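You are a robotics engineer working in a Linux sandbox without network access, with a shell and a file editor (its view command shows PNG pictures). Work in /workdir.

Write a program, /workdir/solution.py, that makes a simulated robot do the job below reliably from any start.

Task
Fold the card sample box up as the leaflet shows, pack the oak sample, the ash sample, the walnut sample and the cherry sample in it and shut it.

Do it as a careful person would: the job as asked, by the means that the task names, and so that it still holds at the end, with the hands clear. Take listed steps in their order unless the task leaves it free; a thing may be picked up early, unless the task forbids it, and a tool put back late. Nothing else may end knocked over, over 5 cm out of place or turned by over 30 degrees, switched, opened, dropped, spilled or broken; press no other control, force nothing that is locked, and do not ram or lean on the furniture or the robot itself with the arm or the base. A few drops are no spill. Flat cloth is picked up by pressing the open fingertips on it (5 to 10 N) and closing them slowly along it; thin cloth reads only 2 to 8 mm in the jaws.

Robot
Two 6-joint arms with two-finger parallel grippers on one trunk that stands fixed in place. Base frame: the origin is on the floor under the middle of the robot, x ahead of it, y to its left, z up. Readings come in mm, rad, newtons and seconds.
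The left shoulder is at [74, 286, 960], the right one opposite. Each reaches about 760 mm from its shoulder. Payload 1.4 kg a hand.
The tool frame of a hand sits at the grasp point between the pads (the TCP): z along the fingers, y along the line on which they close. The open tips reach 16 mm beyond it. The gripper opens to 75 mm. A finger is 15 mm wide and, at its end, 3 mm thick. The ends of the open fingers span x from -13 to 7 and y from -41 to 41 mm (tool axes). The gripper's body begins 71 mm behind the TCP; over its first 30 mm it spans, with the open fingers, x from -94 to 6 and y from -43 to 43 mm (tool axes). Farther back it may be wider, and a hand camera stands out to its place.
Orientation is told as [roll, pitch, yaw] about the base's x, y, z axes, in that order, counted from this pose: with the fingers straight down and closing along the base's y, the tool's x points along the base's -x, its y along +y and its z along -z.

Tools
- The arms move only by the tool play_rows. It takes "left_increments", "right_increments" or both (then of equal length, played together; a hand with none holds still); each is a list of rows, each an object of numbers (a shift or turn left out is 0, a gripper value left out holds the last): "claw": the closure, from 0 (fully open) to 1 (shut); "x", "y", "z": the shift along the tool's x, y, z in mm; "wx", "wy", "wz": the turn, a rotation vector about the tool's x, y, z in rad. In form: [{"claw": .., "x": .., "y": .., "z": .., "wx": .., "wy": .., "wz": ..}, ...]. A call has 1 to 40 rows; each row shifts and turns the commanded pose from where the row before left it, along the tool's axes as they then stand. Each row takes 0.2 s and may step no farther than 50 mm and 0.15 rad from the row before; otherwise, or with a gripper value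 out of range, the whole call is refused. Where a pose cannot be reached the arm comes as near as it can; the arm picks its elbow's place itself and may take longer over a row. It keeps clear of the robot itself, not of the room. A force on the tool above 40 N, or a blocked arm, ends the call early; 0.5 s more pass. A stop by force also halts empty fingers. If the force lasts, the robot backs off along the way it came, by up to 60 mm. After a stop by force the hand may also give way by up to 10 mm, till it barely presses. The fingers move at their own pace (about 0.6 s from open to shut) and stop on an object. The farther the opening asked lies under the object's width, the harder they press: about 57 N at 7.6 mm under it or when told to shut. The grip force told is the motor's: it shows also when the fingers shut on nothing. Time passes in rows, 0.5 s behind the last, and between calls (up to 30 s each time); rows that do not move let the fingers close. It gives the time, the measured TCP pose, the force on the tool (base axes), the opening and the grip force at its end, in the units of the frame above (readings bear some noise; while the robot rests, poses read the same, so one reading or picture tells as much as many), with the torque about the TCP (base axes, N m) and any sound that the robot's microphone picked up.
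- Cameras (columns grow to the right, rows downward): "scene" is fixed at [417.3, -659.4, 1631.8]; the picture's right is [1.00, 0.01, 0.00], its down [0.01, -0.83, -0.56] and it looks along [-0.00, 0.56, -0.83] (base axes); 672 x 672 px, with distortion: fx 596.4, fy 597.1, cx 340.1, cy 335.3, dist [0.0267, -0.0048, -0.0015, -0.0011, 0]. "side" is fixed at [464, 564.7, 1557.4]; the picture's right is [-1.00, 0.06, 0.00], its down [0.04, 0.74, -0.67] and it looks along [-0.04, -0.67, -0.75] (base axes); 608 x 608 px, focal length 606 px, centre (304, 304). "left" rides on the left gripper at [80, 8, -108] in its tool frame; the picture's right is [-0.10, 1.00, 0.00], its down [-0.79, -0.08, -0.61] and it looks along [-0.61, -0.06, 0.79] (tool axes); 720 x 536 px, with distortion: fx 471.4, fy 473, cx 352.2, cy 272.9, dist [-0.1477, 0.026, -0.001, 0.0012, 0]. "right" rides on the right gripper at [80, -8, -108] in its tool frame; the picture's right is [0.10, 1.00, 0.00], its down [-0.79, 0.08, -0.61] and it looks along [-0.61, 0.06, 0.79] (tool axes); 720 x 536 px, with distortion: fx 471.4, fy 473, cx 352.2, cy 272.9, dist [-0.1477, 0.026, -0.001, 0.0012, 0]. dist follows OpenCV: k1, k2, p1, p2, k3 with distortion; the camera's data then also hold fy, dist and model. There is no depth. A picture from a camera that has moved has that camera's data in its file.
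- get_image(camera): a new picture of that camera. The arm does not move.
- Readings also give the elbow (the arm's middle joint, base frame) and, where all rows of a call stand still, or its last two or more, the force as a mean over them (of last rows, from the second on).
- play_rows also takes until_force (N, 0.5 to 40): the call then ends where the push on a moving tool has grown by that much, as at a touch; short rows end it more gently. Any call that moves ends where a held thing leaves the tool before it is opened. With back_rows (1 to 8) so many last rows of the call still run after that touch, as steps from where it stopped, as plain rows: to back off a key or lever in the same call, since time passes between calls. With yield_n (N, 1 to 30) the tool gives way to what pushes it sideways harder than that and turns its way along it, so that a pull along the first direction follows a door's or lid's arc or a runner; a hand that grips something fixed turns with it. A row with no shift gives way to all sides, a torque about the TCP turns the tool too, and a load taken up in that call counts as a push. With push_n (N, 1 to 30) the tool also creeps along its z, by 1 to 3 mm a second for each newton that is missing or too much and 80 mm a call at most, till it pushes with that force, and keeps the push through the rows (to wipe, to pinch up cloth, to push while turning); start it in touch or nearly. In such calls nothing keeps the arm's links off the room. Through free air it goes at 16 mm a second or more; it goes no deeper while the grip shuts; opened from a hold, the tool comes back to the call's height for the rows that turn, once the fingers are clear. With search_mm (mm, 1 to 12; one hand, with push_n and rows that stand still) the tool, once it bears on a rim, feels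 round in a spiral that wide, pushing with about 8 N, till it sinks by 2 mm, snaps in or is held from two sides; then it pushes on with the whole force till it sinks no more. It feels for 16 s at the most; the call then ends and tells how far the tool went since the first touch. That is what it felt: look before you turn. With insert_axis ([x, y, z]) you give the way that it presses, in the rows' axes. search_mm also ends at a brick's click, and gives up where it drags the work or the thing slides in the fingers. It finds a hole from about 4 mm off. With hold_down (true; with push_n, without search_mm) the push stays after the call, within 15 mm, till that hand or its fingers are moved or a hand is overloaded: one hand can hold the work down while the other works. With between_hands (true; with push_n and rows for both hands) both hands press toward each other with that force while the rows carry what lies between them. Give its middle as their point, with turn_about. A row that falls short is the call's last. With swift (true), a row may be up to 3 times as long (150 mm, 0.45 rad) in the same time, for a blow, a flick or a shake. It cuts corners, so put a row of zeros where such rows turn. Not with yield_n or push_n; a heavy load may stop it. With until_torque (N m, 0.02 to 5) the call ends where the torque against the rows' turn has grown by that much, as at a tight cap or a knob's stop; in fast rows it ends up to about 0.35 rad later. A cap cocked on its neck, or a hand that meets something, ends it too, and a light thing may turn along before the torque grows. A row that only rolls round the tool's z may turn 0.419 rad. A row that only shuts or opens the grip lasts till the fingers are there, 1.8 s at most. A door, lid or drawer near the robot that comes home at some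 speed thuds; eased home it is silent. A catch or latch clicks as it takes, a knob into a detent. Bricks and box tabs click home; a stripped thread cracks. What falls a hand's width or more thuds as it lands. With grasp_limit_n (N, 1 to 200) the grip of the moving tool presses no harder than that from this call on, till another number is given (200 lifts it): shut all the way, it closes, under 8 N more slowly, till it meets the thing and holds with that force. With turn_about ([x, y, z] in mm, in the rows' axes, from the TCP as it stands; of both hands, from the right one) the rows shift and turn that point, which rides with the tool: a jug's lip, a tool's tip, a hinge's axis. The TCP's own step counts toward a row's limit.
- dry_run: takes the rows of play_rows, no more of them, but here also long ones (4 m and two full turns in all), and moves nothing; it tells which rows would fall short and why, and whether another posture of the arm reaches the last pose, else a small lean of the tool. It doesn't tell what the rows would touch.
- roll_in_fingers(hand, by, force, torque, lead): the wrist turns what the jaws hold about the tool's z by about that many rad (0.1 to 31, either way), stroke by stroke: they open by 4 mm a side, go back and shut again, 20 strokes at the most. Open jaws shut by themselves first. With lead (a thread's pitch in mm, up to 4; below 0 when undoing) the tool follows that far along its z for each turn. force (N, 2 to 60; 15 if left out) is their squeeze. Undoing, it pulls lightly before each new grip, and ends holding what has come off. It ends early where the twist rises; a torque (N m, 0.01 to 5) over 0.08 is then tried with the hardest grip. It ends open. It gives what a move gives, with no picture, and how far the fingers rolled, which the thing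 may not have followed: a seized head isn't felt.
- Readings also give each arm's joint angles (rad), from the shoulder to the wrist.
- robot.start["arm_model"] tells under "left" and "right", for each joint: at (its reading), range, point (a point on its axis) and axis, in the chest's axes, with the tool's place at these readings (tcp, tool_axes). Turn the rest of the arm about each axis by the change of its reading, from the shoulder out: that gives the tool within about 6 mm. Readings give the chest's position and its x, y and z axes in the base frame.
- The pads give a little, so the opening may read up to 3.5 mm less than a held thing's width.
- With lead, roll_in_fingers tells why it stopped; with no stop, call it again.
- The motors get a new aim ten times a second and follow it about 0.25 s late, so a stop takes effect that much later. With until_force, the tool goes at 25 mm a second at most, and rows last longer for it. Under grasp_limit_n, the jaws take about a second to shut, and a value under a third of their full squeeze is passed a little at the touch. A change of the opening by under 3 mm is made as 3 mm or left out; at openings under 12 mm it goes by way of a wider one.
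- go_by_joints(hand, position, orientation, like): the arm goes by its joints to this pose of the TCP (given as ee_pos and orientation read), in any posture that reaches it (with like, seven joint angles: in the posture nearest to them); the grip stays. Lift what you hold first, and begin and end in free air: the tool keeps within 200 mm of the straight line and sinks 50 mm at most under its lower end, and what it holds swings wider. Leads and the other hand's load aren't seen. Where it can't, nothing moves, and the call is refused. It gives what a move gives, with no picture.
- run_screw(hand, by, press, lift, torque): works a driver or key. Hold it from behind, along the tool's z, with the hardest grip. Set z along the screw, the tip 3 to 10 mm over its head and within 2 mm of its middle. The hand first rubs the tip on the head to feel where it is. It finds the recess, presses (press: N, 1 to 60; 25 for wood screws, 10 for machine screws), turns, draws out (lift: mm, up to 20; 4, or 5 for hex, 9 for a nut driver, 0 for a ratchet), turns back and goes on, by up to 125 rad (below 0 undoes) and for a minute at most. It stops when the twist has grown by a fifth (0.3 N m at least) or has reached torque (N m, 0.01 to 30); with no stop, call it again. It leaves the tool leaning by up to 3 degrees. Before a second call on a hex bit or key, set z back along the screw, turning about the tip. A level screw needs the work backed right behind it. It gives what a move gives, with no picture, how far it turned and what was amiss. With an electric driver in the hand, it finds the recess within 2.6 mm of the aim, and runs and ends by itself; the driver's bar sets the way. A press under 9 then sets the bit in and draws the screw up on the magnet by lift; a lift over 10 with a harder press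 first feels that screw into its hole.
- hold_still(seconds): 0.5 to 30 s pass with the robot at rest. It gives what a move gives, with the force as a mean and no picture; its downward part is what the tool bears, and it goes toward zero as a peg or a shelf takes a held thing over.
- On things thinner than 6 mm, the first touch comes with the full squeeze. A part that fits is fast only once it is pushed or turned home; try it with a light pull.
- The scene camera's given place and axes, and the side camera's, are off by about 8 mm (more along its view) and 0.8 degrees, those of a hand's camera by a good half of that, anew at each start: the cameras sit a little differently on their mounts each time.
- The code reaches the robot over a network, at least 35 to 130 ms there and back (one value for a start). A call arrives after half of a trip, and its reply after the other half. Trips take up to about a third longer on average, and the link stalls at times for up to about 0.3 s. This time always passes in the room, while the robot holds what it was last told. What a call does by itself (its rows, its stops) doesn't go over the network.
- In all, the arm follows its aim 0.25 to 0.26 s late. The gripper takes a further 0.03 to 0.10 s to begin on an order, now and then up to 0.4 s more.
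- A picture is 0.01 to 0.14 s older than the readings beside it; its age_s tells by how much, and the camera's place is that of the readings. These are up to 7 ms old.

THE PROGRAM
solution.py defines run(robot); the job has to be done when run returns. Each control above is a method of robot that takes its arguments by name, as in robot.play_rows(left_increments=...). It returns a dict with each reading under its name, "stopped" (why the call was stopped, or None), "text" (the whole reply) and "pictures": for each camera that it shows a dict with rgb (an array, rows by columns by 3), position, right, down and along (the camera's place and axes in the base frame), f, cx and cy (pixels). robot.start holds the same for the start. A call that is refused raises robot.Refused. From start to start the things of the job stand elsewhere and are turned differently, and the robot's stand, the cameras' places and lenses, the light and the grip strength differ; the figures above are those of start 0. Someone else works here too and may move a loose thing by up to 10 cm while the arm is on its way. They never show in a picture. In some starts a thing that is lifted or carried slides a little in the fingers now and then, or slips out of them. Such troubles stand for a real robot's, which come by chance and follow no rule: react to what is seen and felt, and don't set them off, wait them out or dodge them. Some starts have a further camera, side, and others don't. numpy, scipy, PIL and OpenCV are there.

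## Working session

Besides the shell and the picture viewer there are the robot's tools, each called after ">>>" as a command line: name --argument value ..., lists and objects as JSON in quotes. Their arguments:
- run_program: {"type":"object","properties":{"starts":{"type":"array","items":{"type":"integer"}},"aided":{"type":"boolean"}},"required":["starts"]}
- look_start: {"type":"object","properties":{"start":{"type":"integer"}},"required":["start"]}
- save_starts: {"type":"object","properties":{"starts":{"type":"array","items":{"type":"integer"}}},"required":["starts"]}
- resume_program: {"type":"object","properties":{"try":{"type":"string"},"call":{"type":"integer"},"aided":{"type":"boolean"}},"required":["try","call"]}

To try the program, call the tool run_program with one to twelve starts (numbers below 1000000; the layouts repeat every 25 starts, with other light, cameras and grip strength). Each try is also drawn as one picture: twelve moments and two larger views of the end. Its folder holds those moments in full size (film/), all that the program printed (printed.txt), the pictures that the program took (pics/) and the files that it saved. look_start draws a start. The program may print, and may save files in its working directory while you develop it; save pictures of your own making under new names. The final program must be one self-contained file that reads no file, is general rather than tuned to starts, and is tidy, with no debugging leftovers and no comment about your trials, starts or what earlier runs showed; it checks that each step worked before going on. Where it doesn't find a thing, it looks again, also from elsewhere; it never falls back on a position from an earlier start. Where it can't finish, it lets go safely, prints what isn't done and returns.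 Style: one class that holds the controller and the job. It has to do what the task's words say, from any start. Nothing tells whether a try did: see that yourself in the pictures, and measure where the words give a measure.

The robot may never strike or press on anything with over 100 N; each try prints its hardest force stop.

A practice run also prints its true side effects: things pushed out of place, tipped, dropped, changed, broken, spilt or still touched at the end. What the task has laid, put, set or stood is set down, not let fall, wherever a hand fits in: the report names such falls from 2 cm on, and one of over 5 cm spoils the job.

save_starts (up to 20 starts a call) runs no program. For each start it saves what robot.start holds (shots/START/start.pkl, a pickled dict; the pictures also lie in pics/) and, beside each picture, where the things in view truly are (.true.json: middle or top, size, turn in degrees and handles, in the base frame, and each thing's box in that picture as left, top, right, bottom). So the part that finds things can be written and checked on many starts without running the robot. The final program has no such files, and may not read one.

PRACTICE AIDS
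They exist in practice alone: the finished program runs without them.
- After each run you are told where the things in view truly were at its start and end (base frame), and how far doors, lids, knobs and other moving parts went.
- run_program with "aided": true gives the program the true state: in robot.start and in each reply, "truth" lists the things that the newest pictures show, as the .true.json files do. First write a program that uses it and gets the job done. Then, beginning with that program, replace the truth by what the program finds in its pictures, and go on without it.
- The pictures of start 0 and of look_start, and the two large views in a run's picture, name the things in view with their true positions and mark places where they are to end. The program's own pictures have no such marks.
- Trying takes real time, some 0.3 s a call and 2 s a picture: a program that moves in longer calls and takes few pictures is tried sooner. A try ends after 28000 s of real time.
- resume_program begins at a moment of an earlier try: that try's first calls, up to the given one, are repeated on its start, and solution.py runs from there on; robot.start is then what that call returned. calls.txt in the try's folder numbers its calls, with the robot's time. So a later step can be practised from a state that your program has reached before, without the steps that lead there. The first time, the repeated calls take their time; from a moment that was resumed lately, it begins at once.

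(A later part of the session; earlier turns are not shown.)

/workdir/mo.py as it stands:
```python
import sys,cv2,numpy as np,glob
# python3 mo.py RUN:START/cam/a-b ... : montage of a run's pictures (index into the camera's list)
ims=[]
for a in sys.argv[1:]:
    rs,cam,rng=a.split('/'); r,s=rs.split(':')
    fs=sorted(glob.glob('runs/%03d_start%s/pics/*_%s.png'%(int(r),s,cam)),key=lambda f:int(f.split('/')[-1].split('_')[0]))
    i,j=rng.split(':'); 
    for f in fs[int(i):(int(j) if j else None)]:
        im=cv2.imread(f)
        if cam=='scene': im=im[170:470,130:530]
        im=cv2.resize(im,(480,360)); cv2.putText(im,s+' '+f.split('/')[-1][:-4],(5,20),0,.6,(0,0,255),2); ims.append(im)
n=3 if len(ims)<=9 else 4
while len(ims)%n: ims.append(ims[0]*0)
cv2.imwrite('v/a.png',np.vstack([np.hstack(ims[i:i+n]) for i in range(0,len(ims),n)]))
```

View /workdir/v/a.png

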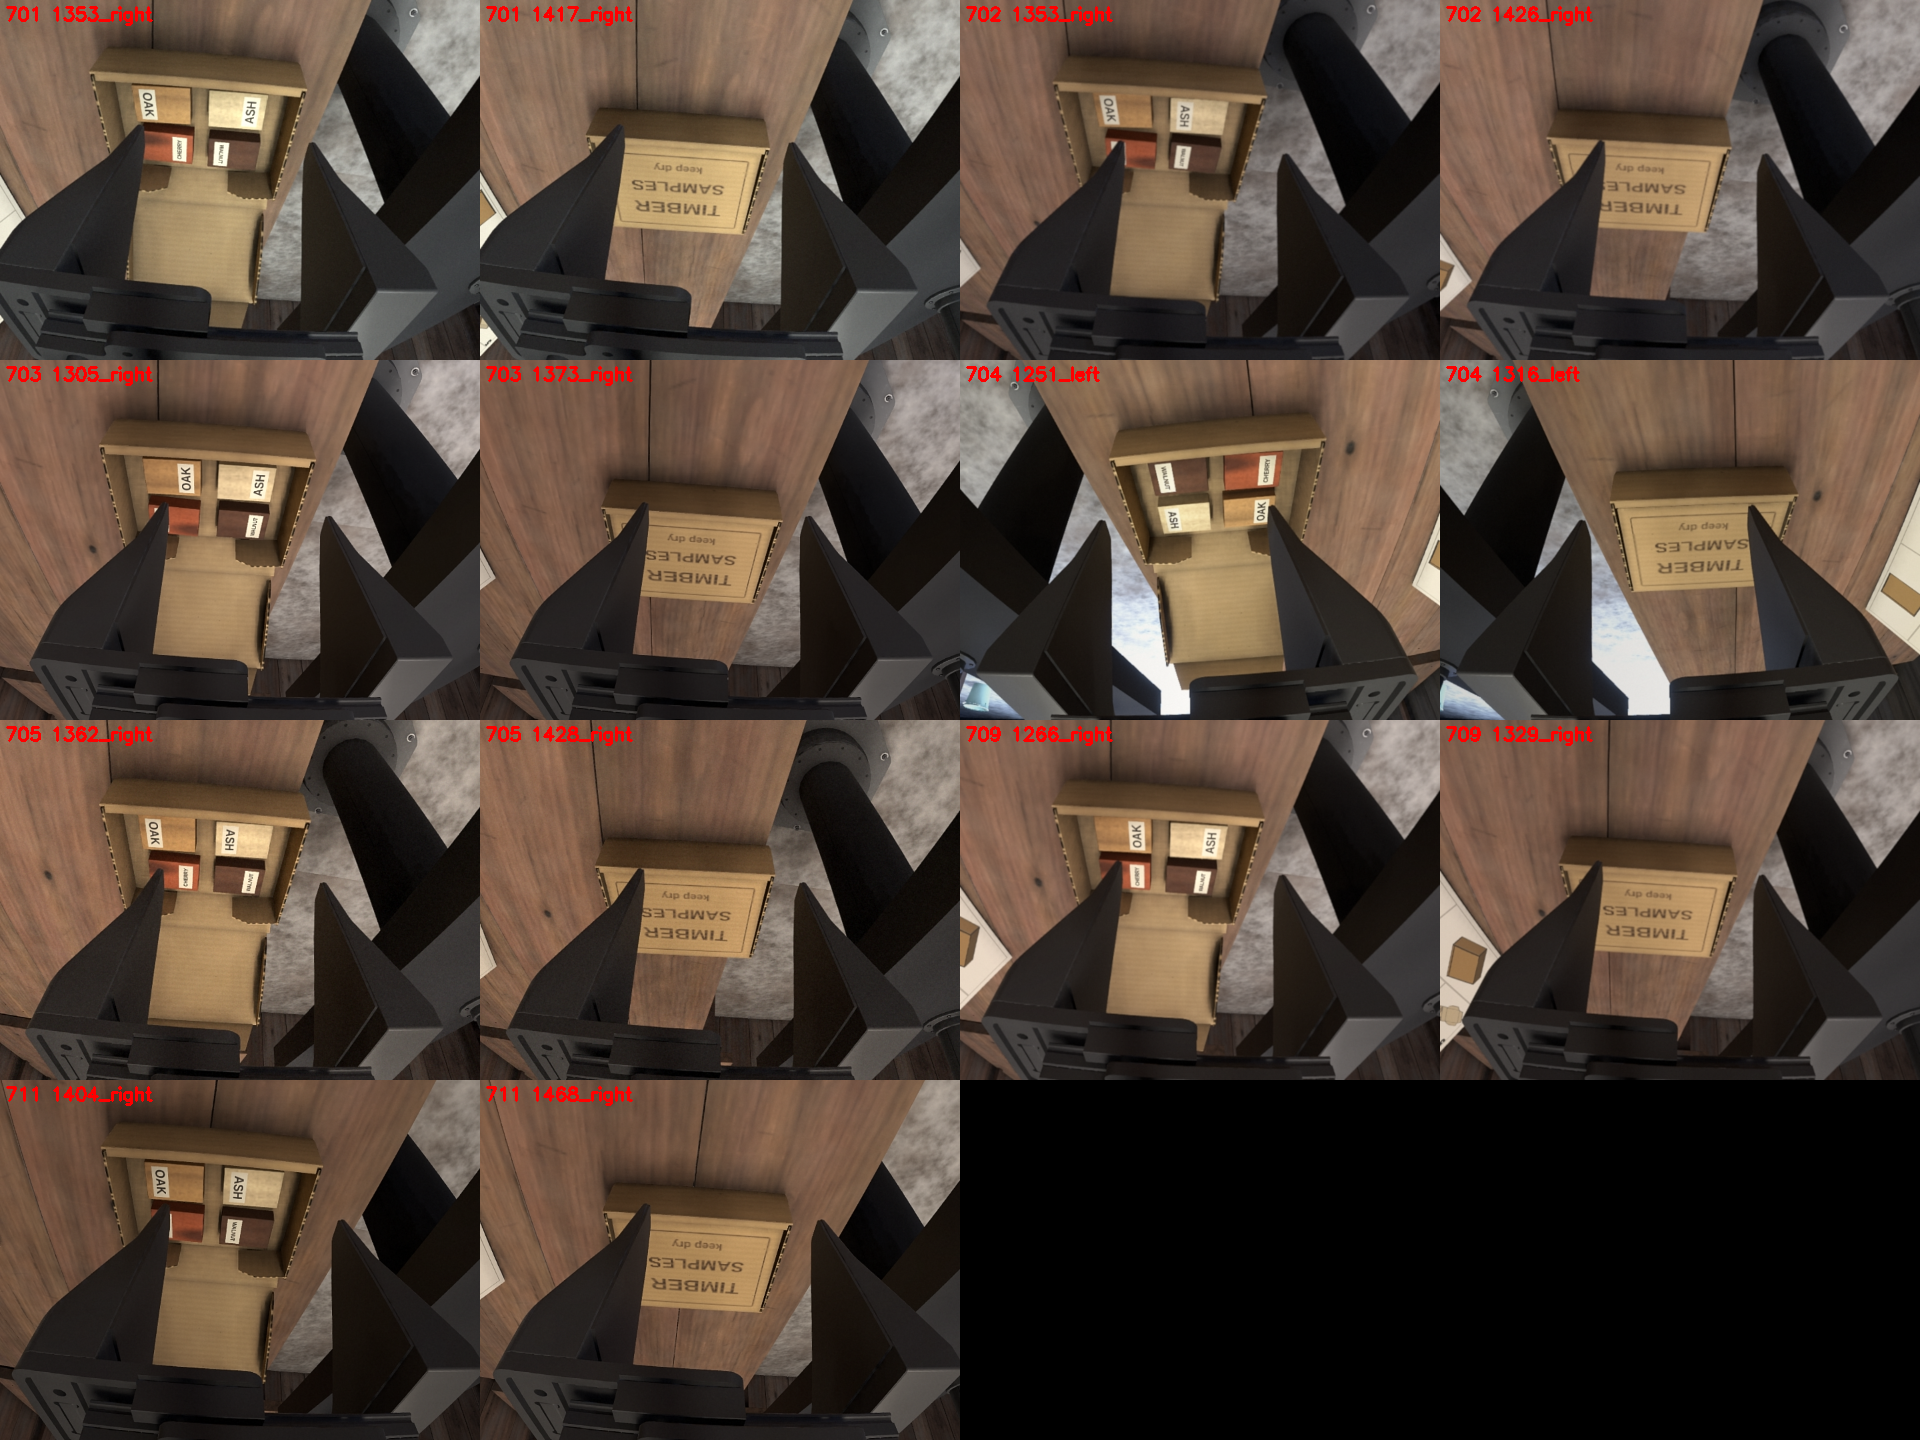

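```bash
cd /workdir && cat src/9_job.py; ls runs/097_start701/pics | grep right.png | sort -n | tail -22 | tr '\n' ' '; grep -nE "stopped|left the tool" runs/097_start701/calls.txt | cut -c1-200 | tail; sed -n 1,3p runs/097_start701/calls.txt | cut -c1-300
```

```text
    # ------------------------------------------------------------------ the job

    def step(self, doing, done, act, check, tries=4):
        """Act and check, until the pictures show that it is done."""
        outer = self.doing
        for attempt in range(tries):
            if done():
                break
            try:
                self.doing = doing
                act(attempt)
            except self.troubles as trouble:
                print(f'Stopped while {self.doing}: {trouble}')
                self.back_off()
            self.doing = doing
            check()
        if not done():
            raise RuntimeError(f'{tries} tries did not do it')
        self.doing = outer

    def bend(self, doing, hinges, goal, act, tries=4, flap=None):
        """A step of folding, with the box at its working place: these hinges must stay bent this far in all."""
        def fold(attempt):
            self.bring_home(flap=flap)
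            act(attempt)

        self.step(doing, lambda: sum(self.angles[name] for name in hinges) >= goal, fold,
                  lambda: self.look(hinges), tries)

    def crease(self, name, goal=8):
        hand = self.front if FLAPS[name].hinge[1] < 0 else self.rear
        self.bend(f'creasing the {name}', [name], goal, lambda _: self.pinch(hand, name), 6, name)

    def fold_tray(self):
        self.crease('far side')
        for sign, side in SIDES.items():
            self.bend(f'folding the {side} side up', [side + ' side'], 78,
                      lambda attempt: self.fold_side(sign, 159 + 3 * attempt))
        for end, goal in (('back', 78), ('front', 80)):
            for sign, side in SIDES.items():
                self.bend(f'folding the {side} {end} ear in', [f'{side} {end} ear'], goal,
                          lambda attempt: self.turn_ear_in(sign, end, attempt), 5)
        self.crease('inner wall', 20)
        self.right_sides()
        self.step('raising the front wall', lambda: self.angles['front wall'] > 40 and self.rolled() > 92,
                  self.stand_front_wall, lambda: self.look(ROLL), tries=6)
        self.step('rolling the inner wall in', lambda: self.locked, self.close_front, self.check_front, tries=5)

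    def turn_ear_in(self, sign, end, attempt):
        """An ear that has jammed may leave its side leaning so far out that the fingers cannot get behind it."""
        if self.angles[SIDES[sign] + ' side'] < 62:
            self.set_upright(sign)
        self.fold_ear(sign, end, min(161 + 4 * attempt, 173))

    def stand_front_wall(self, _):
        self.bring_home()
        wall = self.angles['front wall']
        (self.push_front if 14 < wall < 44 and self.rolled() - wall > 45 else self.raise_front)()

    def close_front(self, _):
        self.bring_home()
        self.right_sides()
        self.lock_front()

    def check_front(self):
        """The front is locked if both tabs have clicked and the wall stays up with the inner wall rolled in."""
        self.look(ROLL)
        if self.clicks > 1 and self.angles['front wall'] >= 68 and self.rolled() > 190:
            self.locked = LOCKED
            self.angles.update(LOCKED)

    def stand_back_wall(self, attempt):
        if self.lid_turn() < 18:
            self.crease('flap', 20)
            self.bring_home()
        creased = self.angles['back wall'] > max(10, self.angles['lid']) or (attempt % 2 and self.lid_turn() > 8)
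        (self.raise_back if creased else self.break_back)(attempt)

    def set_upright(self, sign):
        self.bend(f'setting the {SIDES[sign]} side upright', [SIDES[sign] + ' side'], 79,
                  lambda attempt: self.right_side(sign, 96 + 3 * attempt))

    def right_sides(self):
        for sign in SIDES:
            self.set_upright(sign)

    def fold_back_wall(self):
        self.step('raising the back wall', lambda: self.angles['back wall'] > 24, self.stand_back_wall,
                  lambda: self.look(BACK), tries=7)

    def fold_lid(self):
        """Fold the back wall, then the lid's wings and flap against the table, and stand the lid up again."""
        self.crease('far wing', 9)
        self.fold_back_wall()
        self.step('laying the lid down', lambda: self.lid_turn() < 18, self.lay_lid, lambda: self.look(BACK))
        for sign, side in SIDES.items():
            self.bend(f'folding the {side} wing', [side + ' wing'], 89,
                      lambda attempt: self.fold_wing(sign, min(167 + 2 * attempt, 173)), 6)
        self.bend('folding the flap', ['flap'], 48, lambda attempt: self.fold_flap(110 + 8 * attempt))
        self.fold_back_wall()

    def clear_table(self):
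        self.doing = 'looking for the samples'
        self.find_samples(WOODS)
        for wood in WOODS:
            self.make_room(wood)

    def work(self):
        self.survey()
        self.clear_table()
        self.bring_home((10, 15, 4))
        self.doing = 'measuring the blank at its working place'
        self.sight_blank(9, 0)
        self.clear_table()
        self.crease('near side')
        self.crease('near wing', 9)
        self.home = self.bench
        self.fold_tray()
        self.fold_lid()
        hands = {wood: self.hand_for(wood) for wood in WOODS}
        for hand in (self.front, self.rear):
            for wood, u in zip((wood for wood in WOODS if hands[wood] == hand), (38, -38)):
                self.pack(hand, wood, u)
        self.step('shutting the box', lambda: self.lid_turn() > 176, self.shut, lambda: self.look(BACK), tries=6)

    def finish(self):
        """Do the job; where it cannot be done, let go and say so."""
        try:
            self.work()
        except self.troubles as trouble:
            print(f'Not finished: gave up while {self.doing} ({trouble}); this and the later steps are not done.')
            try:
                self.back_off()
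            except self.troubles as further:
                print(f'The hands could not be lifted clear: {further}')
        else:
            print('The box is folded, packed and shut.')


def run(robot):
    BoxPacker(robot).finish()
1157_right.png 1182_right.png 1186_right.png 1192_right.png 1195_right.png 1197_right.png 1218_right.png 1222_right.png 1228_right.png 1231_right.png 1233_right.png 1253_right.png 1257_right.png 1260_right.png 1262_right.png 1285_right.png 1289_right.png 1318_right.png 1322_right.png 1349_right.png 1353_right.png 1417_right.png 1 0.8 s go_by_joints
2 1.5 s go_by_joints
3 5.1 s play_rows
```

```bash
cd /workdir && python3 mo.py 097:701/right/-28:-16; awk '$1>=1090 && $1<=1150' runs/097_start701/calls.txt | cut -c1-60 | tr '\n' ';'
```

```text
1090 1755.5 s play_rows;1091 1756.5 s play_rows;1092 1757.4 s play_rows;1093 1758.5 s play_rows;1094 1759.4 s play_rows;1095 1760.4 s play_rows;1096 1761.3 s play_rows;1097 1762.3 s play_rows;1098 1766.3 s play_rows;1099 1771.3 s play_rows;1100 1772.4 s play_rows;1101 1774.7 s play_rows;1102 1778.9 s play_rows;1103 1780.2 s play_rows;1104 1780.3 s get_image;1105 1780.4 s get_image;1106 1780.4 s get_image;1107 1780.5 s get_image;1108 1795.1 s play_rows;1109 1800.3 s play_rows;1110 1800.3 s get_image;1111 1801.7 s play_rows;1112 1801.8 s get_image;1113 1802.6 s play_rows;1114 1803.6 s play_rows;1115 1804.5 s play_rows;1116 1805.9 s play_rows;1117 1807.0 s play_rows;1118 1807.8 s play_rows;1119 1808.5 s play_rows;1120 1809.3 s play_rows;1121 1811.1 s play_rows;1122 1812.2 s play_rows;1123 1818.0 s play_rows;1124 1818.8 s play_rows;1125 1819.8 s play_rows;1126 1820.5 s play_rows;1127 1821.3 s play_rows;1128 1822.4 s play_rows;1129 1823.2 s play_rows;1130 1823.9 s play_rows;1131 1825.9 s play_rows;1132 1830.1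 s play_rows;1133 1830.8 s play_rows;1134 1837.5 s play_rows;1135 1838.4 s play_rows;1136 1838.5 s get_image;1137 1838.5 s get_image;1138 1838.6 s get_image;1139 1838.6 s get_image;1140 1841.5 s play_rows;1141 1841.6 s get_image;1142 1845.6 s play_rows;1143 1851.0 s play_rows;1144 1851.0 s get_image;1145 1851.1 s get_image;1146 1851.2 s get_image;1147 1851.3 s get_image;1148 1855.0 s play_rows;1149 1857.1 s play_rows;1150 1857.2 s get_image;
```

View /workdir/v/a.png

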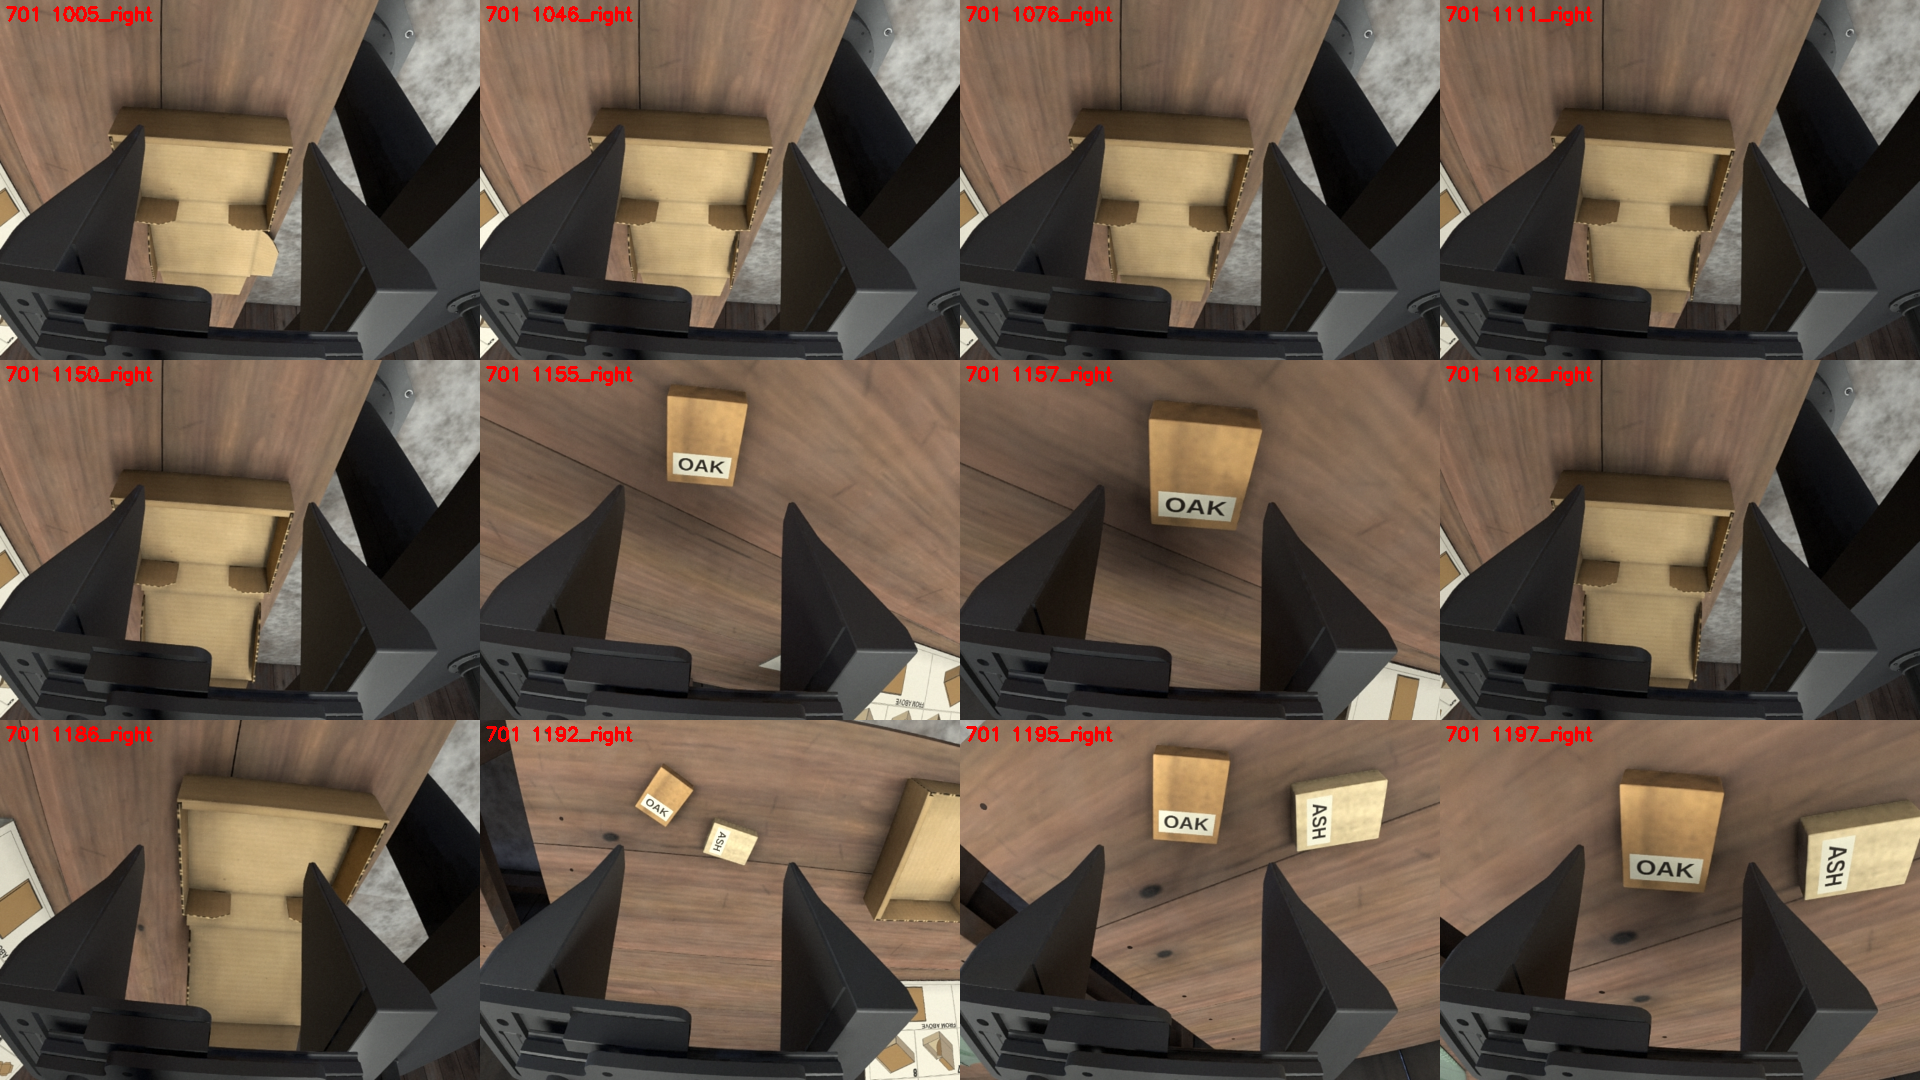

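```bash
cd /workdir && python3 mo.py 097:701/right/-17:-11; awk '$1>=1150 && $1<=1192' runs/097_start701/calls.txt | cut -c1-60 | tr '\n' ';'
```

```text
1150 1857.2 s get_image;1151 1858.4 s play_rows;1152 1858.5 s get_image;1153 1859.3 s play_rows;1154 1860.3 s play_rows;1155 1861.1 s play_rows;1156 1862.2 s play_rows;1157 1863.2 s play_rows;1158 1863.9 s play_rows;1159 1865.7 s play_rows;1160 1867.1 s play_rows;1161 1867.8 s go_by_joints;1162 1868.6 s go_by_joints;1163 1869.5 s play_rows;1164 1870.3 s play_rows;1165 1871.1 s go_by_joints;1166 1872.0 s go_by_joints;1167 1873.9 s play_rows;1168 1877.9 s play_rows;1169 1878.7 s play_rows;1170 1885.3 s play_rows;1171 1886.4 s play_rows;1172 1886.5 s get_image;1173 1886.5 s get_image;1174 1886.6 s get_image;1175 1886.7 s get_image;1176 1889.6 s play_rows;1177 1889.7 s get_image;1178 1893.7 s play_rows;1179 1899.0 s play_rows;1180 1899.1 s get_image;1181 1899.2 s get_image;1182 1899.2 s get_image;1183 1899.3 s get_image;1184 1903.0 s play_rows;1185 1905.2 s play_rows;1186 1905.2 s get_image;1187 1906.5 s play_rows;1188 1906.5 s get_image;1189 1907.4 s play_rows;1190 1908.2 s play_rows;1191 1909.1 s play_rows;1192 1910.1 s play_rows;
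```

View /workdir/v/a.png

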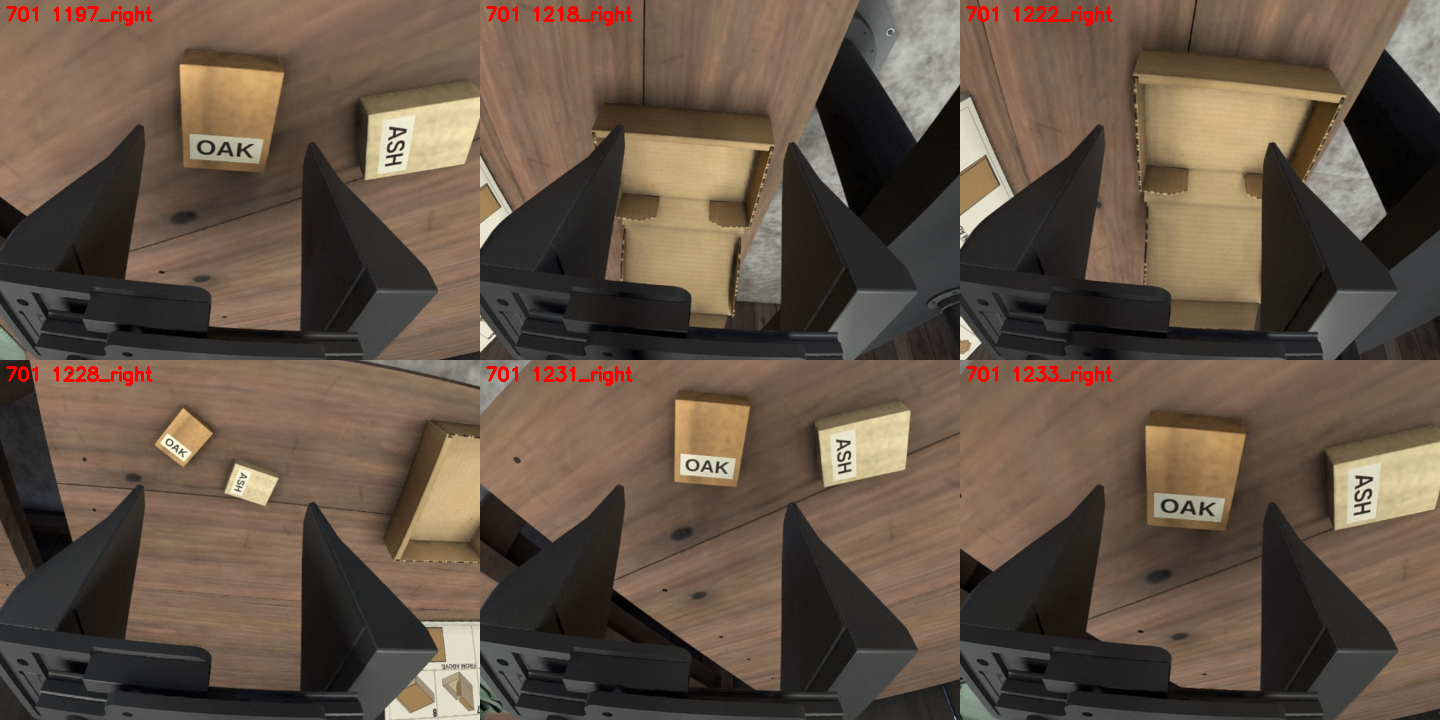

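>>> run_program --starts '[713,714,717,718,719,720]'

```text
start 713: the program ran to its end; ended at 2139 s after 1337 calls; force stops 0; side effects: none; picture: runs/098_start713/film.png
truly, at the start (base frame, mm): card sample box middle [463.0, 20.0, 741.0], turned -7.0 degrees; oak sample middle [492.0, -314.0, 748.0], turned 80.0 degrees; card sample box inside top [463.0, 22.0, 743.0], turned -7.0 degrees; ash sample middle [580.0, -331.0, 748.0], turned 22.0 degrees; walnut sample middle [450.0, 513.0, 748.0], turned 146.0 degrees; cherry sample middle [644.0, 311.0, 748.0], turned -39.0 degrees; card sample box lid flap middle [496.0, 306.0, 741.0], turned to 0.0 degrees (shut 90.0, open 0.0); card sample box left lid wing middle [381.0, 231.0, 741.0], turned to 0.0 degrees (shut 90.0, open 0.0); card sample box inner wall middle [445.0, -134.0, 741.0], turned to 0.0 degrees (shut 90.0, open 0.0); card sample box lid middle [485.0, 215.0, 741.0], turned to 0.0 degrees (shut 90.0, open 0.0); card sample box wall top middle [448.0, -107.0, 741.0], turned to -0.0 degrees (shut 90.0, open 0.0); card sample box left front ear middle [336.0, -68.0, 741.0], turned to -0.0 degrees (shut 90.0, open 0.0)
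truly, at the end (base frame, mm): card sample box middle [395.0, -103.0, 741.0], turned 4.0 degrees; card sample box inside top [395.0, -102.0, 743.0], turned 4.0 degrees; card sample box wall top middle [400.0, -177.0, 790.0], turned to 87.7 degrees (shut 90.0, open 0.0); card sample box front wall middle [400.0, -180.0, 766.0], turned to 89.4 degrees (shut 90.0, open 0.0); card sample box inner wall middle [399.0, -173.0, 766.0], turned to 91.4 degrees (shut 90.0, open 0.0); card sample box lid flap middle [399.0, -168.0, 763.0], turned to 84.6 degrees (shut 90.0, open 0.0); card sample box lid middle [394.0, -96.0, 786.0], turned to 95.1 degrees (shut 90.0, open 0.0); card sample box left side middle [303.0, -109.0, 766.0], turned to 89.7 degrees (shut 90.0, open 0.0); card sample box left lid wing middle [309.0, -104.0, 768.0], turned to 94.8 degrees (shut 90.0, open 0.0); card sample box back wall middle [390.0, -26.0, 766.0], turned to 87.6 degrees (shut 90.0, open 0.0); card sample box right lid wing middle [479.0, -93.0, 768.0], turned to 96.9 degrees (shut 90.0, open 0.0); card sample box right side middle [486.0, -97.0, 766.0], turned to 89.7 degrees (shut 90.0, open 0.0)
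truly, parts that move: card sample box lid flap turns from 90 (shut) to 0 (open) degrees: 0 at the start, 0 to 110.3 on the way, 84.6 at the end; card sample box left lid wing turns from 90 (shut) to 0 (open) degrees: 0 at the start, 0 to 169.2 on the way, 94.8 at the end; card sample box inner wall turns from 90 (shut) to 0 (open) degrees: 0 at the start, 0 to 127.6 on the way, 91.4 at the end; card sample box lid turns from 90 (shut) to 0 (open) degrees: 0 at the start, -2.6 to 95.1 on the way, 95.1 at the end; card sample box wall top turns from 90 (shut) to 0 (open) degrees: -0 at the start, -0.5 to 88.4 on the way, 87.7 at the end; card sample box left front ear turns from 90 (shut) to 0 (open) degrees: -0 at the start, -35 to 160.8 on the way, 89.6 at the end; card sample box left back ear turns from 90 (shut) to 0 (open) degrees: 0 at the start, -35 to 159.7 on the way, 89.5 at the end; card sample box back wall turns from 90 (shut) to 0 (open) degrees: -0 at the start, -0 to 90.5 on the way, 87.6 at the end
The box is folded, packed and shut.

start 714: the program ran to its end; ended at 2008 s after 1258 calls; force stops 0; side effects: none; picture: runs/098_start714/film.png
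truly, at the start (base frame, mm): card sample box middle [466.0, -101.0, 741.0], turned 44.0 degrees; oak sample middle [475.0, -405.0, 748.0], turned 70.0 degrees; card sample box inside top [465.0, -100.0, 743.0], turned 44.0 degrees; ash sample middle [372.0, -536.0, 748.0], turned 75.0 degrees; walnut sample middle [528.0, 223.0, 748.0], turned 65.0 degrees; cherry sample middle [632.0, 124.0, 748.0], turned 76.0 degrees; card sample box lid flap middle [266.0, 105.0, 741.0], turned to 0.0 degrees (shut 90.0, open 0.0); card sample box right lid wing middle [403.0, 115.0, 741.0], turned to 0.0 degrees (shut 90.0, open 0.0); card sample box lid middle [330.0, 40.0, 741.0], turned to -0.0 degrees (shut 90.0, open 0.0); card sample box left front ear middle [454.0, -255.0, 741.0], turned to -0.0 degrees (shut 90.0, open 0.0)
truly, at the end (base frame, mm): card sample box middle [395.0, -96.0, 741.0], turned 5.0 degrees; card sample box wall top middle [401.0, -169.0, 790.0], turned to 88.1 degrees (shut 90.0, open 0.0); card sample box front wall middle [402.0, -172.0, 766.0], turned to 89.4 degrees (shut 90.0, open 0.0); card sample box inner wall middle [401.0, -165.0, 766.0], turned to 91.1 degrees (shut 90.0, open 0.0); card sample box lid middle [394.0, -89.0, 786.0], turned to 95.1 degrees (shut 90.0, open 0.0); card sample box back wall middle [387.0, -19.0, 766.0], turned to 87.6 degrees (shut 90.0, open 0.0); card sample box left side middle [303.0, -104.0, 766.0], turned to 89.7 degrees (shut 90.0, open 0.0); card sample box left lid wing middle [309.0, -99.0, 768.0], turned to 95.2 degrees (shut 90.0, open 0.0); card sample box right side middle [486.0, -87.0, 766.0], turned to 89.7 degrees (shut 90.0, open 0.0); sample box leaflet middle [796.0, -230.0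, 873.0], turned -104.0 degrees
truly, parts that move: card sample box lid flap turns from 90 (shut) to 0 (open) degrees: 0 at the start, 0 to 109.3 on the way, 84.6 at the end; card sample box right lid wing turns from 90 (shut) to 0 (open) degrees: 0 at the start, 0 to 172 on the way, 98 at the end; card sample box lid turns from 90 (shut) to 0 (open) degrees: -0 at the start, -2.7 to 95.1 on the way, 95.1 at the end; card sample box left front ear turns from 90 (shut) to 0 (open) degrees: -0 at the start, -28.8 to 163.1 on the way, 89.6 at the end; card sample box left side turns from 90 (shut) to 0 (open) degrees: 0 at the start, 0 to 147.3 on the way, 89.7 at the end; card sample box left back ear turns from 90 (shut) to 0 (open) degrees: 0 at the start, -28.8 to 156.5 on the way, 89.5 at the end; card sample box wall top turns from 90 (shut) to 0 (open) degrees: -0 at the start, -0.5 to 88.8 on the way, 88.1 at the end; card sample box front wall turns from 90 (shut) to 0 (open) degrees: -0 at the start, -0.1 to 90.6 on the way, 89.4 at the end
The box is folded, packed and shut.

start 717: the program ran to its end; ended at 2140 s after 1303 calls; force stops 1, the hardest at 40 N; side effects: none; picture: runs/098_start717/film.png
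truly, at the start (base frame, mm): card sample box middle [445.0, -144.0, 741.0], turned 20.0 degrees; oak sample middle [361.0, -535.0, 748.0], turned -30.0 degrees; card sample box inside top [445.0, -143.0, 743.0], turned 20.0 degrees; ash sample middle [480.0, -516.0, 748.0], turned -2.0 degrees; walnut sample middle [485.0, 396.0, 748.0], turned -68.0 degrees; cherry sample middle [433.0, 237.0, 748.0], turned 118.0 degrees; card sample box left lid wing middle [277.0, 6.0, 741.0], turned to 0.0 degrees (shut 90.0, open 0.0); card sample box left front ear middle [372.0, -280.0, 741.0], turned to -0.0 degrees (shut 90.0, open 0.0); card sample box lid flap middle [346.0, 125.0, 741.0], turned to 0.0 degrees (shut 90.0, open 0.0); card sample box left side middle [337.0, -184.0, 741.0], turned to 0.0 degrees (shut 90.0, open 0.0); card sample box lid middle [377.0, 40.0, 741.0], turned to 0.0 degrees (shut 90.0, open 0.0); card sample box left back ear middle [302.0, -90.0, 741.0], turned to 0.0 degrees (shut 90.0, open 0.0); card sample box back wall middle [410.0, -50.0, 741.0], turned to -0.0 degrees (shut 90.0, open 0.0); card sample box front wall middle [480.0, -239.0, 741.0], turned to -0.0 degrees (shut 90.0, open 0.0); card sample box wall top middle [489.0, -265.0, 741.0], turned to -0.0 degrees (shut 90.0, open 0.0); card sample box right lid wing middle [475.0, 79.0, 741.0], turned to 0.0 degrees (shut 90.0, open 0.0)
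truly, at the end (base frame, mm): card sample box middle [396.0, -115.0, 741.0], turned 5.0 degrees; card sample box inside top [396.0, -113.0, 743.0], turned 5.0 degrees; card sample box wall top middle [403.0, -188.0, 790.0], turned to 89.7 degrees (shut 90.0, open 0.0); card sample box front wall middle [403.0, -192.0, 766.0], turned to 89.4 degrees (shut 90.0, open 0.0); card sample box inner wall middle [402.0, -185.0, 766.0], turned to 89.4 degrees (shut 90.0, open 0.0); card sample box lid flap middle [402.0, -180.0, 763.0], turned to 84.6 degrees (shut 90.0, open 0.0); card sample box lid middle [395.0, -108.0, 786.0], turned to 95.1 degrees (shut 90.0, open 0.0); card sample box left side middle [304.0, -124.0, 766.0], turned to 89.7 degrees (shut 90.0, open 0.0); card sample box left lid wing middle [311.0, -118.0, 768.0], turned to 95.9 degrees (shut 90.0, open 0.0); card sample box right lid wing middle [480.0, -102.0, 768.0], turned to 95.6 degrees (shut 90.0, open 0.0); card sample box right side middle [487.0, -107.0, 766.0], turned to 89.7 degrees (shut 90.0, open 0.0); card sample box back wall middle [388.0, -38.0, 766.0], turned to 87.6 degrees (shut 90.0, open 0.0); sample box leaflet middle [717.0, -194.0, 873.0], turned -91.0 degrees
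truly, parts that move: card sample box left lid wing turns from 90 (shut) to 0 (open) degrees: 0 at the start, 0 to 172 on the way, 95.9 at the end; card sample box left front ear turns from 90 (shut) to 0 (open) degrees: -0 at the start, -26.1 to 159.9 on the way, 89.6 at the end; card sample box lid flap turns from 90 (shut) to 0 (open) degrees: 0 at the start, 0 to 112.5 on the way, 84.6 at the end; card sample box left side turns from 90 (shut) to 0 (open) degrees: 0 at the start, 0 to 146 on the way, 89.7 at the end; card sample box lid turns from 90 (shut) to 0 (open) degrees: 0 at the start, -2.6 to 95.1 on the way, 95.1 at the end; card sample box left back ear turns from 90 (shut) to 0 (open) degrees: 0 at the start, -26.1 to 155.8 on the way, 89.5 at the end; card sample box back wall turns from 90 (shut) to 0 (open) degrees: -0 at the start, -0 to 90.5 on the way, 87.6 at the end; card sample box front wall turns from 90 (shut) to 0 (open) degrees: -0 at the start, -0.1 to 90.6 on the way, 89.4 at the end
Stopped while creasing the far side: stopped in row 4 (right hand): the force on the tool passed its limit at 40 N (the readings are from after the stop); the commanded pose is now the measured one
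The box is folded, packed and shut.

start 718: the program ran to its end; ended at 2240 s after 1339 calls; force stops 0; side effects: none; picture: runs/098_start718/film.png
truly, at the start (base frame, mm): card sample box middle [508.0, 30.0, 741.0], turned 168.0 degrees; oak sample middle [356.0, -604.0, 748.0], turned -120.0 degrees; card sample box inside top [508.0, 28.0, 743.0], turned 168.0 degrees; ash sample middle [402.0, -481.0, 748.0], turned 2.0 degrees; walnut sample middle [313.0, -42.0, 748.0], turned -169.0 degrees; cherry sample middle [676.0, 231.0, 748.0], turned 70.0 degrees; card sample box right lid wing middle [364.0, -143.0, 741.0], turned to 0.0 degrees (shut 90.0, open 0.0); card sample box lid flap middle [448.0, -251.0, 741.0], turned to 0.0 degrees (shut 90.0, open 0.0); card sample box lid middle [467.0, -162.0, 741.0], turned to 0.0 degrees (shut 90.0, open 0.0); card sample box right back ear middle [374.0, -44.0, 741.0], turned to 0.0 degrees (shut 90.0, open 0.0); card sample box right front ear middle [416.0, 154.0, 741.0], turned to -0.0 degrees (shut 90.0, open 0.0); card sample box back wall middle [487.0, -69.0, 741.0], turned to -0.0 degrees (shut 90.0, open 0.0); card sample box left lid wing middle [570.0, -187.0, 741.0], turned to 0.0 degrees (shut 90.0, open 0.0); card sample box inner wall middle [540.0, 182.0, 741.0], turned to 0.0 degrees (shut 90.0, open 0.0); card sample box wall top middle [535.0, 155.0, 741.0], turned to -0.0 degrees (shut 90.0, open 0.0); card sample box right side middle [395.0, 54.0, 741.0], turned to 0.0 degrees (shut 90.0, open 0.0)
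truly, at the end (base frame, mm): card sample box middle [392.0, 111.0, 741.0], turned 175.0 degrees; card sample box wall top middle [399.0, 185.0, 790.0], turned to 87.1 degrees (shut 90.0, open 0.0); card sample box front wall middle [399.0, 188.0, 766.0], turned to 89.4 degrees (shut 90.0, open 0.0); card sample box inner wall middle [398.0, 181.0, 766.0], turned to 92.1 degrees (shut 90.0, open 0.0); card sample box lid middle [391.0, 104.0, 786.0], turned to 94.9 degrees (shut 90.0, open 0.0); card sample box right side middle [301.0, 120.0, 766.0], turned to 89.7 degrees (shut 90.0, open 0.0); card sample box right lid wing middle [306.0, 114.0, 768.0], turned to 94.0 degrees (shut 90.0, open 0.0); card sample box back wall middle [385.0, 34.0, 766.0], turned to 87.6 degrees (shut 90.0, open 0.0); card sample box left side middle [483.0, 103.0, 766.0], turned to 89.7 degrees (shut 90.0, open 0.0)
truly, parts that move: card sample box right lid wing turns from 90 (shut) to 0 (open) degrees: 0 at the start, 0 to 167.5 on the way, 94 at the end; card sample box lid flap turns from 90 (shut) to 0 (open) degrees: 0 at the start, 0 to 113.6 on the way, 84.7 at the end; card sample box lid turns from 90 (shut) to 0 (open) degrees: 0 at the start, -2.6 to 94.9 on the way, 94.9 at the end; card sample box right back ear turns from 90 (shut) to 0 (open) degrees: 0 at the start, -28.3 to 156 on the way, 89.4 at the end; card sample box right front ear turns from 90 (shut) to 0 (open) degrees: -0 at the start, -28.4 to 161.6 on the way, 89.6 at the end; card sample box back wall turns from 90 (shut) to 0 (open) degrees: -0 at the start, -0 to 90.5 on the way, 87.6 at the end; card sample box left lid wing turns from 90 (shut) to 0 (open) degrees: 0 at the start, 0 to 172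 on the way, 96.2 at the end; card sample box inner wall turns from 90 (shut) to 0 (open) degrees: 0 at the start, 0 to 127.7 on the way, 92.1 at the end
The box is folded, packed and shut.

start 719: the program ran to its end; ended at 2438 s after 1504 calls; force stops 1, the hardest at 76 N; side effects: none; picture: runs/098_start719/film.png
truly, at the start (base frame, mm): card sample box middle [355.0, -59.0, 741.0], turned -26.0 degrees; oak sample middle [487.0, -287.0, 748.0], turned -78.0 degrees; card sample box inside top [355.0, -57.0, 743.0], turned -26.0 degrees; ash sample middle [403.0, -425.0, 748.0], turned 176.0 degrees; walnut sample middle [336.0, 339.0, 748.0], turned -70.0 degrees; cherry sample middle [584.0, 232.0, 748.0], turned 18.0 degrees; card sample box left back ear middle [296.0, 82.0, 741.0], turned to 0.0 degrees (shut 90.0, open 0.0); card sample box left lid wing middle [349.0, 166.0, 741.0], turned to 0.0 degrees (shut 90.0, open 0.0); card sample box back wall middle [400.0, 31.0, 741.0], turned to -0.0 degrees (shut 90.0, open 0.0); card sample box left side middle [251.0, -7.0, 741.0], turned to 0.0 degrees (shut 90.0, open 0.0); card sample box lid middle [442.0, 117.0, 741.0], turned to 0.0 degrees (shut 90.0, open 0.0); card sample box wall top middle [298.0, -174.0, 741.0], turned to -0.0 degrees (shut 90.0, open 0.0); card sample box front wall middle [310.0, -149.0, 741.0], turned to -0.0 degrees (shut 90.0, open 0.0); card sample box inner wall middle [286.0, -198.0, 741.0], turned to 0.0 degrees (shut 90.0, open 0.0); card sample box left front ear middle [206.0, -99.0, 741.0], turned to -0.0 degrees (shut 90.0, open 0.0); card sample box right front ear middle [412.0, -202.0, 741.0], turned to -0.0 degrees (shut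 90.0, open 0.0)
truly, at the end (base frame, mm): card sample box middle [388.0, -88.0, 741.0], turned 1.0 degrees; card sample box wall top middle [389.0, -162.0, 790.0], turned to 87.0 degrees (shut 90.0, open 0.0); card sample box front wall middle [389.0, -165.0, 766.0], turned to 89.4 degrees (shut 90.0, open 0.0); card sample box inner wall middle [389.0, -158.0, 766.0], turned to 92.1 degrees (shut 90.0, open 0.0); card sample box back wall middle [386.0, -11.0, 766.0], turned to 87.6 degrees (shut 90.0, open 0.0); card sample box lid middle [388.0, -81.0, 787.0], turned to 94.7 degrees (shut 90.0, open 0.0); card sample box left side middle [296.0, -90.0, 766.0], turned to 89.7 degrees (shut 90.0, open 0.0); card sample box left lid wing middle [302.0, -85.0, 768.0], turned to 94.3 degrees (shut 90.0, open 0.0); card sample box right side middle [479.0, -87.0, 766.0], turned to 89.7 degrees (shut 90.0, open 0.0); sample box leaflet middle [696.0, -89.0, 873.0], turned -101.0 degrees
truly, parts that move: card sample box left back ear turns from 90 (shut) to 0 (open) degrees: 0 at the start, -37.1 to 160 on the way, 89.4 at the end; card sample box left lid wing turns from 90 (shut) to 0 (open) degrees: 0 at the start, 0 to 169.2 on the way, 94.3 at the end; card sample box back wall turns from 90 (shut) to 0 (open) degrees: -0 at the start, -0 to 90.5 on the way, 87.6 at the end; card sample box left side turns from 90 (shut) to 0 (open) degrees: 0 at the start, 0 to 149.4 on the way, 89.7 at the end; card sample box lid turns from 90 (shut) to 0 (open) degrees: 0 at the start, -2.6 to 95 on the way, 94.7 at the end; card sample box wall top turns from 90 (shut) to 0 (open) degrees: -0 at the start, -18.8 to 89.3 on the way, 87 at the end; card sample box front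 wall turns from 90 (shut) to 0 (open) degrees: -0 at the start, -0.1 to 90.9 on the way, 89.4 at the end; card sample box inner wall turns from 90 (shut) to 0 (open) degrees: 0 at the start, 0 to 133.7 on the way, 92.1 at the end
Stopped while rolling the inner wall in: stopped in row 2 (right hand): the force on the tool passed its limit at 76 N (the readings are from after the stop); the commanded pose is now the measured one
The box is folded, packed and shut.

start 720: the program ran to its end; ended at 2141 s after 1327 calls; force stops 0; side effects: none; picture: runs/098_start720/film.png
truly, at the start (base frame, mm): card sample box middle [453.0, -221.0, 741.0], turned 0.0 degrees; oak sample middle [454.0, -592.0, 748.0], turned 21.0 degrees; card sample box inside top [453.0, -220.0, 743.0], turned 0.0 degrees; ash sample middle [677.0, -409.0, 748.0], turned 165.0 degrees; walnut sample middle [429.0, 338.0, 748.0], turned -95.0 degrees; cherry sample middle [535.0, 317.0, 748.0], turned -140.0 degrees; card sample box left front ear middle [338.0, -324.0, 741.0], turned to -0.0 degrees (shut 90.0, open 0.0); card sample box inner wall middle [453.0, -376.0, 741.0], turned to 0.0 degrees (shut 90.0, open 0.0); card sample box wall top middle [453.0, -349.0, 741.0], turned to -0.0 degrees (shut 90.0, open 0.0); card sample box front wall middle [453.0, -322.0, 741.0], turned to -0.0 degrees (shut 90.0, open 0.0); card sample box lid flap middle [452.0, 66.0, 741.0], turned to 0.0 degrees (shut 90.0, open 0.0); card sample box left side middle [337.0, -222.0, 741.0], turned to 0.0 degrees (shut 90.0, open 0.0)
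truly, at the end (base frame, mm): card sample box middle [390.0, -103.0, 741.0], turned 4.0 degrees; card sample box wall top middle [395.0, -176.0, 790.0], turned to 88.1 degrees (shut 90.0, open 0.0); card sample box front wall middle [396.0, -180.0, 766.0], turned to 89.4 degrees (shut 90.0, open 0.0); card sample box inner wall middle [395.0, -172.0, 766.0], turned to 91.1 degrees (shut 90.0, open 0.0); card sample box lid middle [389.0, -96.0, 786.0], turned to 95.1 degrees (shut 90.0, open 0.0); card sample box back wall middle [384.0, -26.0, 766.0], turned to 87.6 degrees (shut 90.0, open 0.0); card sample box left side middle [298.0, -110.0, 766.0], turned to 89.7 degrees (shut 90.0, open 0.0); card sample box left lid wing middle [303.0, -105.0, 768.0], turned to 92.6 degrees (shut 90.0, open 0.0); card sample box right lid wing middle [474.0, -92.0, 768.0], turned to 95.9 degrees (shut 90.0, open 0.0); card sample box right side middle [481.0, -96.0, 766.0], turned to 89.7 degrees (shut 90.0, open 0.0)
truly, parts that move: card sample box left front ear turns from 90 (shut) to 0 (open) degrees: -0 at the start, -26.9 to 161.2 on the way, 89.6 at the end; card sample box inner wall turns from 90 (shut) to 0 (open) degrees: 0 at the start, 0 to 127.6 on the way, 91.1 at the end; card sample box wall top turns from 90 (shut) to 0 (open) degrees: -0 at the start, -0.5 to 88.7 on the way, 88.1 at the end; card sample box front wall turns from 90 (shut) to 0 (open) degrees: -0 at the start, -0.1 to 90.7 on the way, 89.4 at the end; card sample box lid flap turns from 90 (shut) to 0 (open) degrees: 0 at the start, 0 to 110.2 on the way, 84.6 at the end; card sample box left side turns from 90 (shut) to 0 (open) degrees: 0 at the start, 0 to 146.2 on the way, 89.7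 at the end; card sample box right front ear turns from 90 (shut) to 0 (open) degrees: -0 at the start, -17.8 to 164.9 on the way, 89.6 at the end; card sample box left back ear turns from 90 (shut) to 0 (open) degrees: 0 at the start, -26.8 to 156.8 on the way, 89.5 at the end
The box is folded, packed and shut.
```

```bash
cd /workdir; python3 mo.py 098:713/right/-2: 098:714/right/-2: 098:717/right/-2: 098:718/left/-2: 098:719/right/-2: 098:720/right/-2:; ls runs/098_start719/pics | grep right.png | sort -n | tr '\n' ' '; grep -n go_by_joints runs/098_start719/calls.txt | tr '\n' ';'
```

```text
000_right.png 014_right.png 016_right.png 019_right.png 021_right.png 024_right.png 027_right.png 057_right.png 059_right.png 062_right.png 064_right.png 067_right.png 070_right.png 072_right.png 075_right.png 077_right.png 117_right.png 120_right.png 122_right.png 147_right.png 183_right.png 208_right.png 216_right.png 218_right.png 220_right.png 223_right.png 225_right.png 227_right.png 230_right.png 232_right.png 234_right.png 271_right.png 295_right.png 318_right.png 340_right.png 384_right.png 428_right.png 465_right.png 508_right.png 546_right.png 581_right.png 608_right.png 631_right.png 652_right.png 677_right.png 706_right.png 751_right.png 851_right.png 917_right.png 974_right.png 995_right.png 1016_right.png 1036_right.png 1071_right.png 1111_right.png 1127_right.png 1169_right.png 1213_right.png 1249_right.png 1277_right.png 1312_right.png 1351_right.png 1356_right.png 1358_right.png 1382_right.png 1386_right.png 1390_right.png 1392_right.png 1414_right.png 1418_right.png 1444_right.png 1448_right.png 1477_right.png 1481_right.png 1553_right.png 1:1 0.8 s go_by_joints;2:2 1.6 s go_by_joints;728:728 1210.9 s go_by_joints;729:729 1211.7 s go_by_joints;733:733 1216.0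 s go_by_joints;734:734 1216.8 s go_by_joints;737:737 1220.7 s go_by_joints;738:738 1221.4 s go_by_joints;741:741 1225.2 s go_by_joints;742:742 1226.0 s go_by_joints;744:744 1228.4 s go_by_joints;745:745 1229.1 s go_by_joints;750:750 1235.0 s go_by_joints;751:751 1235.8 s go_by_joints;754:754 1239.6 s go_by_joints;755:755 1240.4 s go_by_joints;858:858 1405.6 s go_by_joints;859:859 1406.4 s go_by_joints;
```

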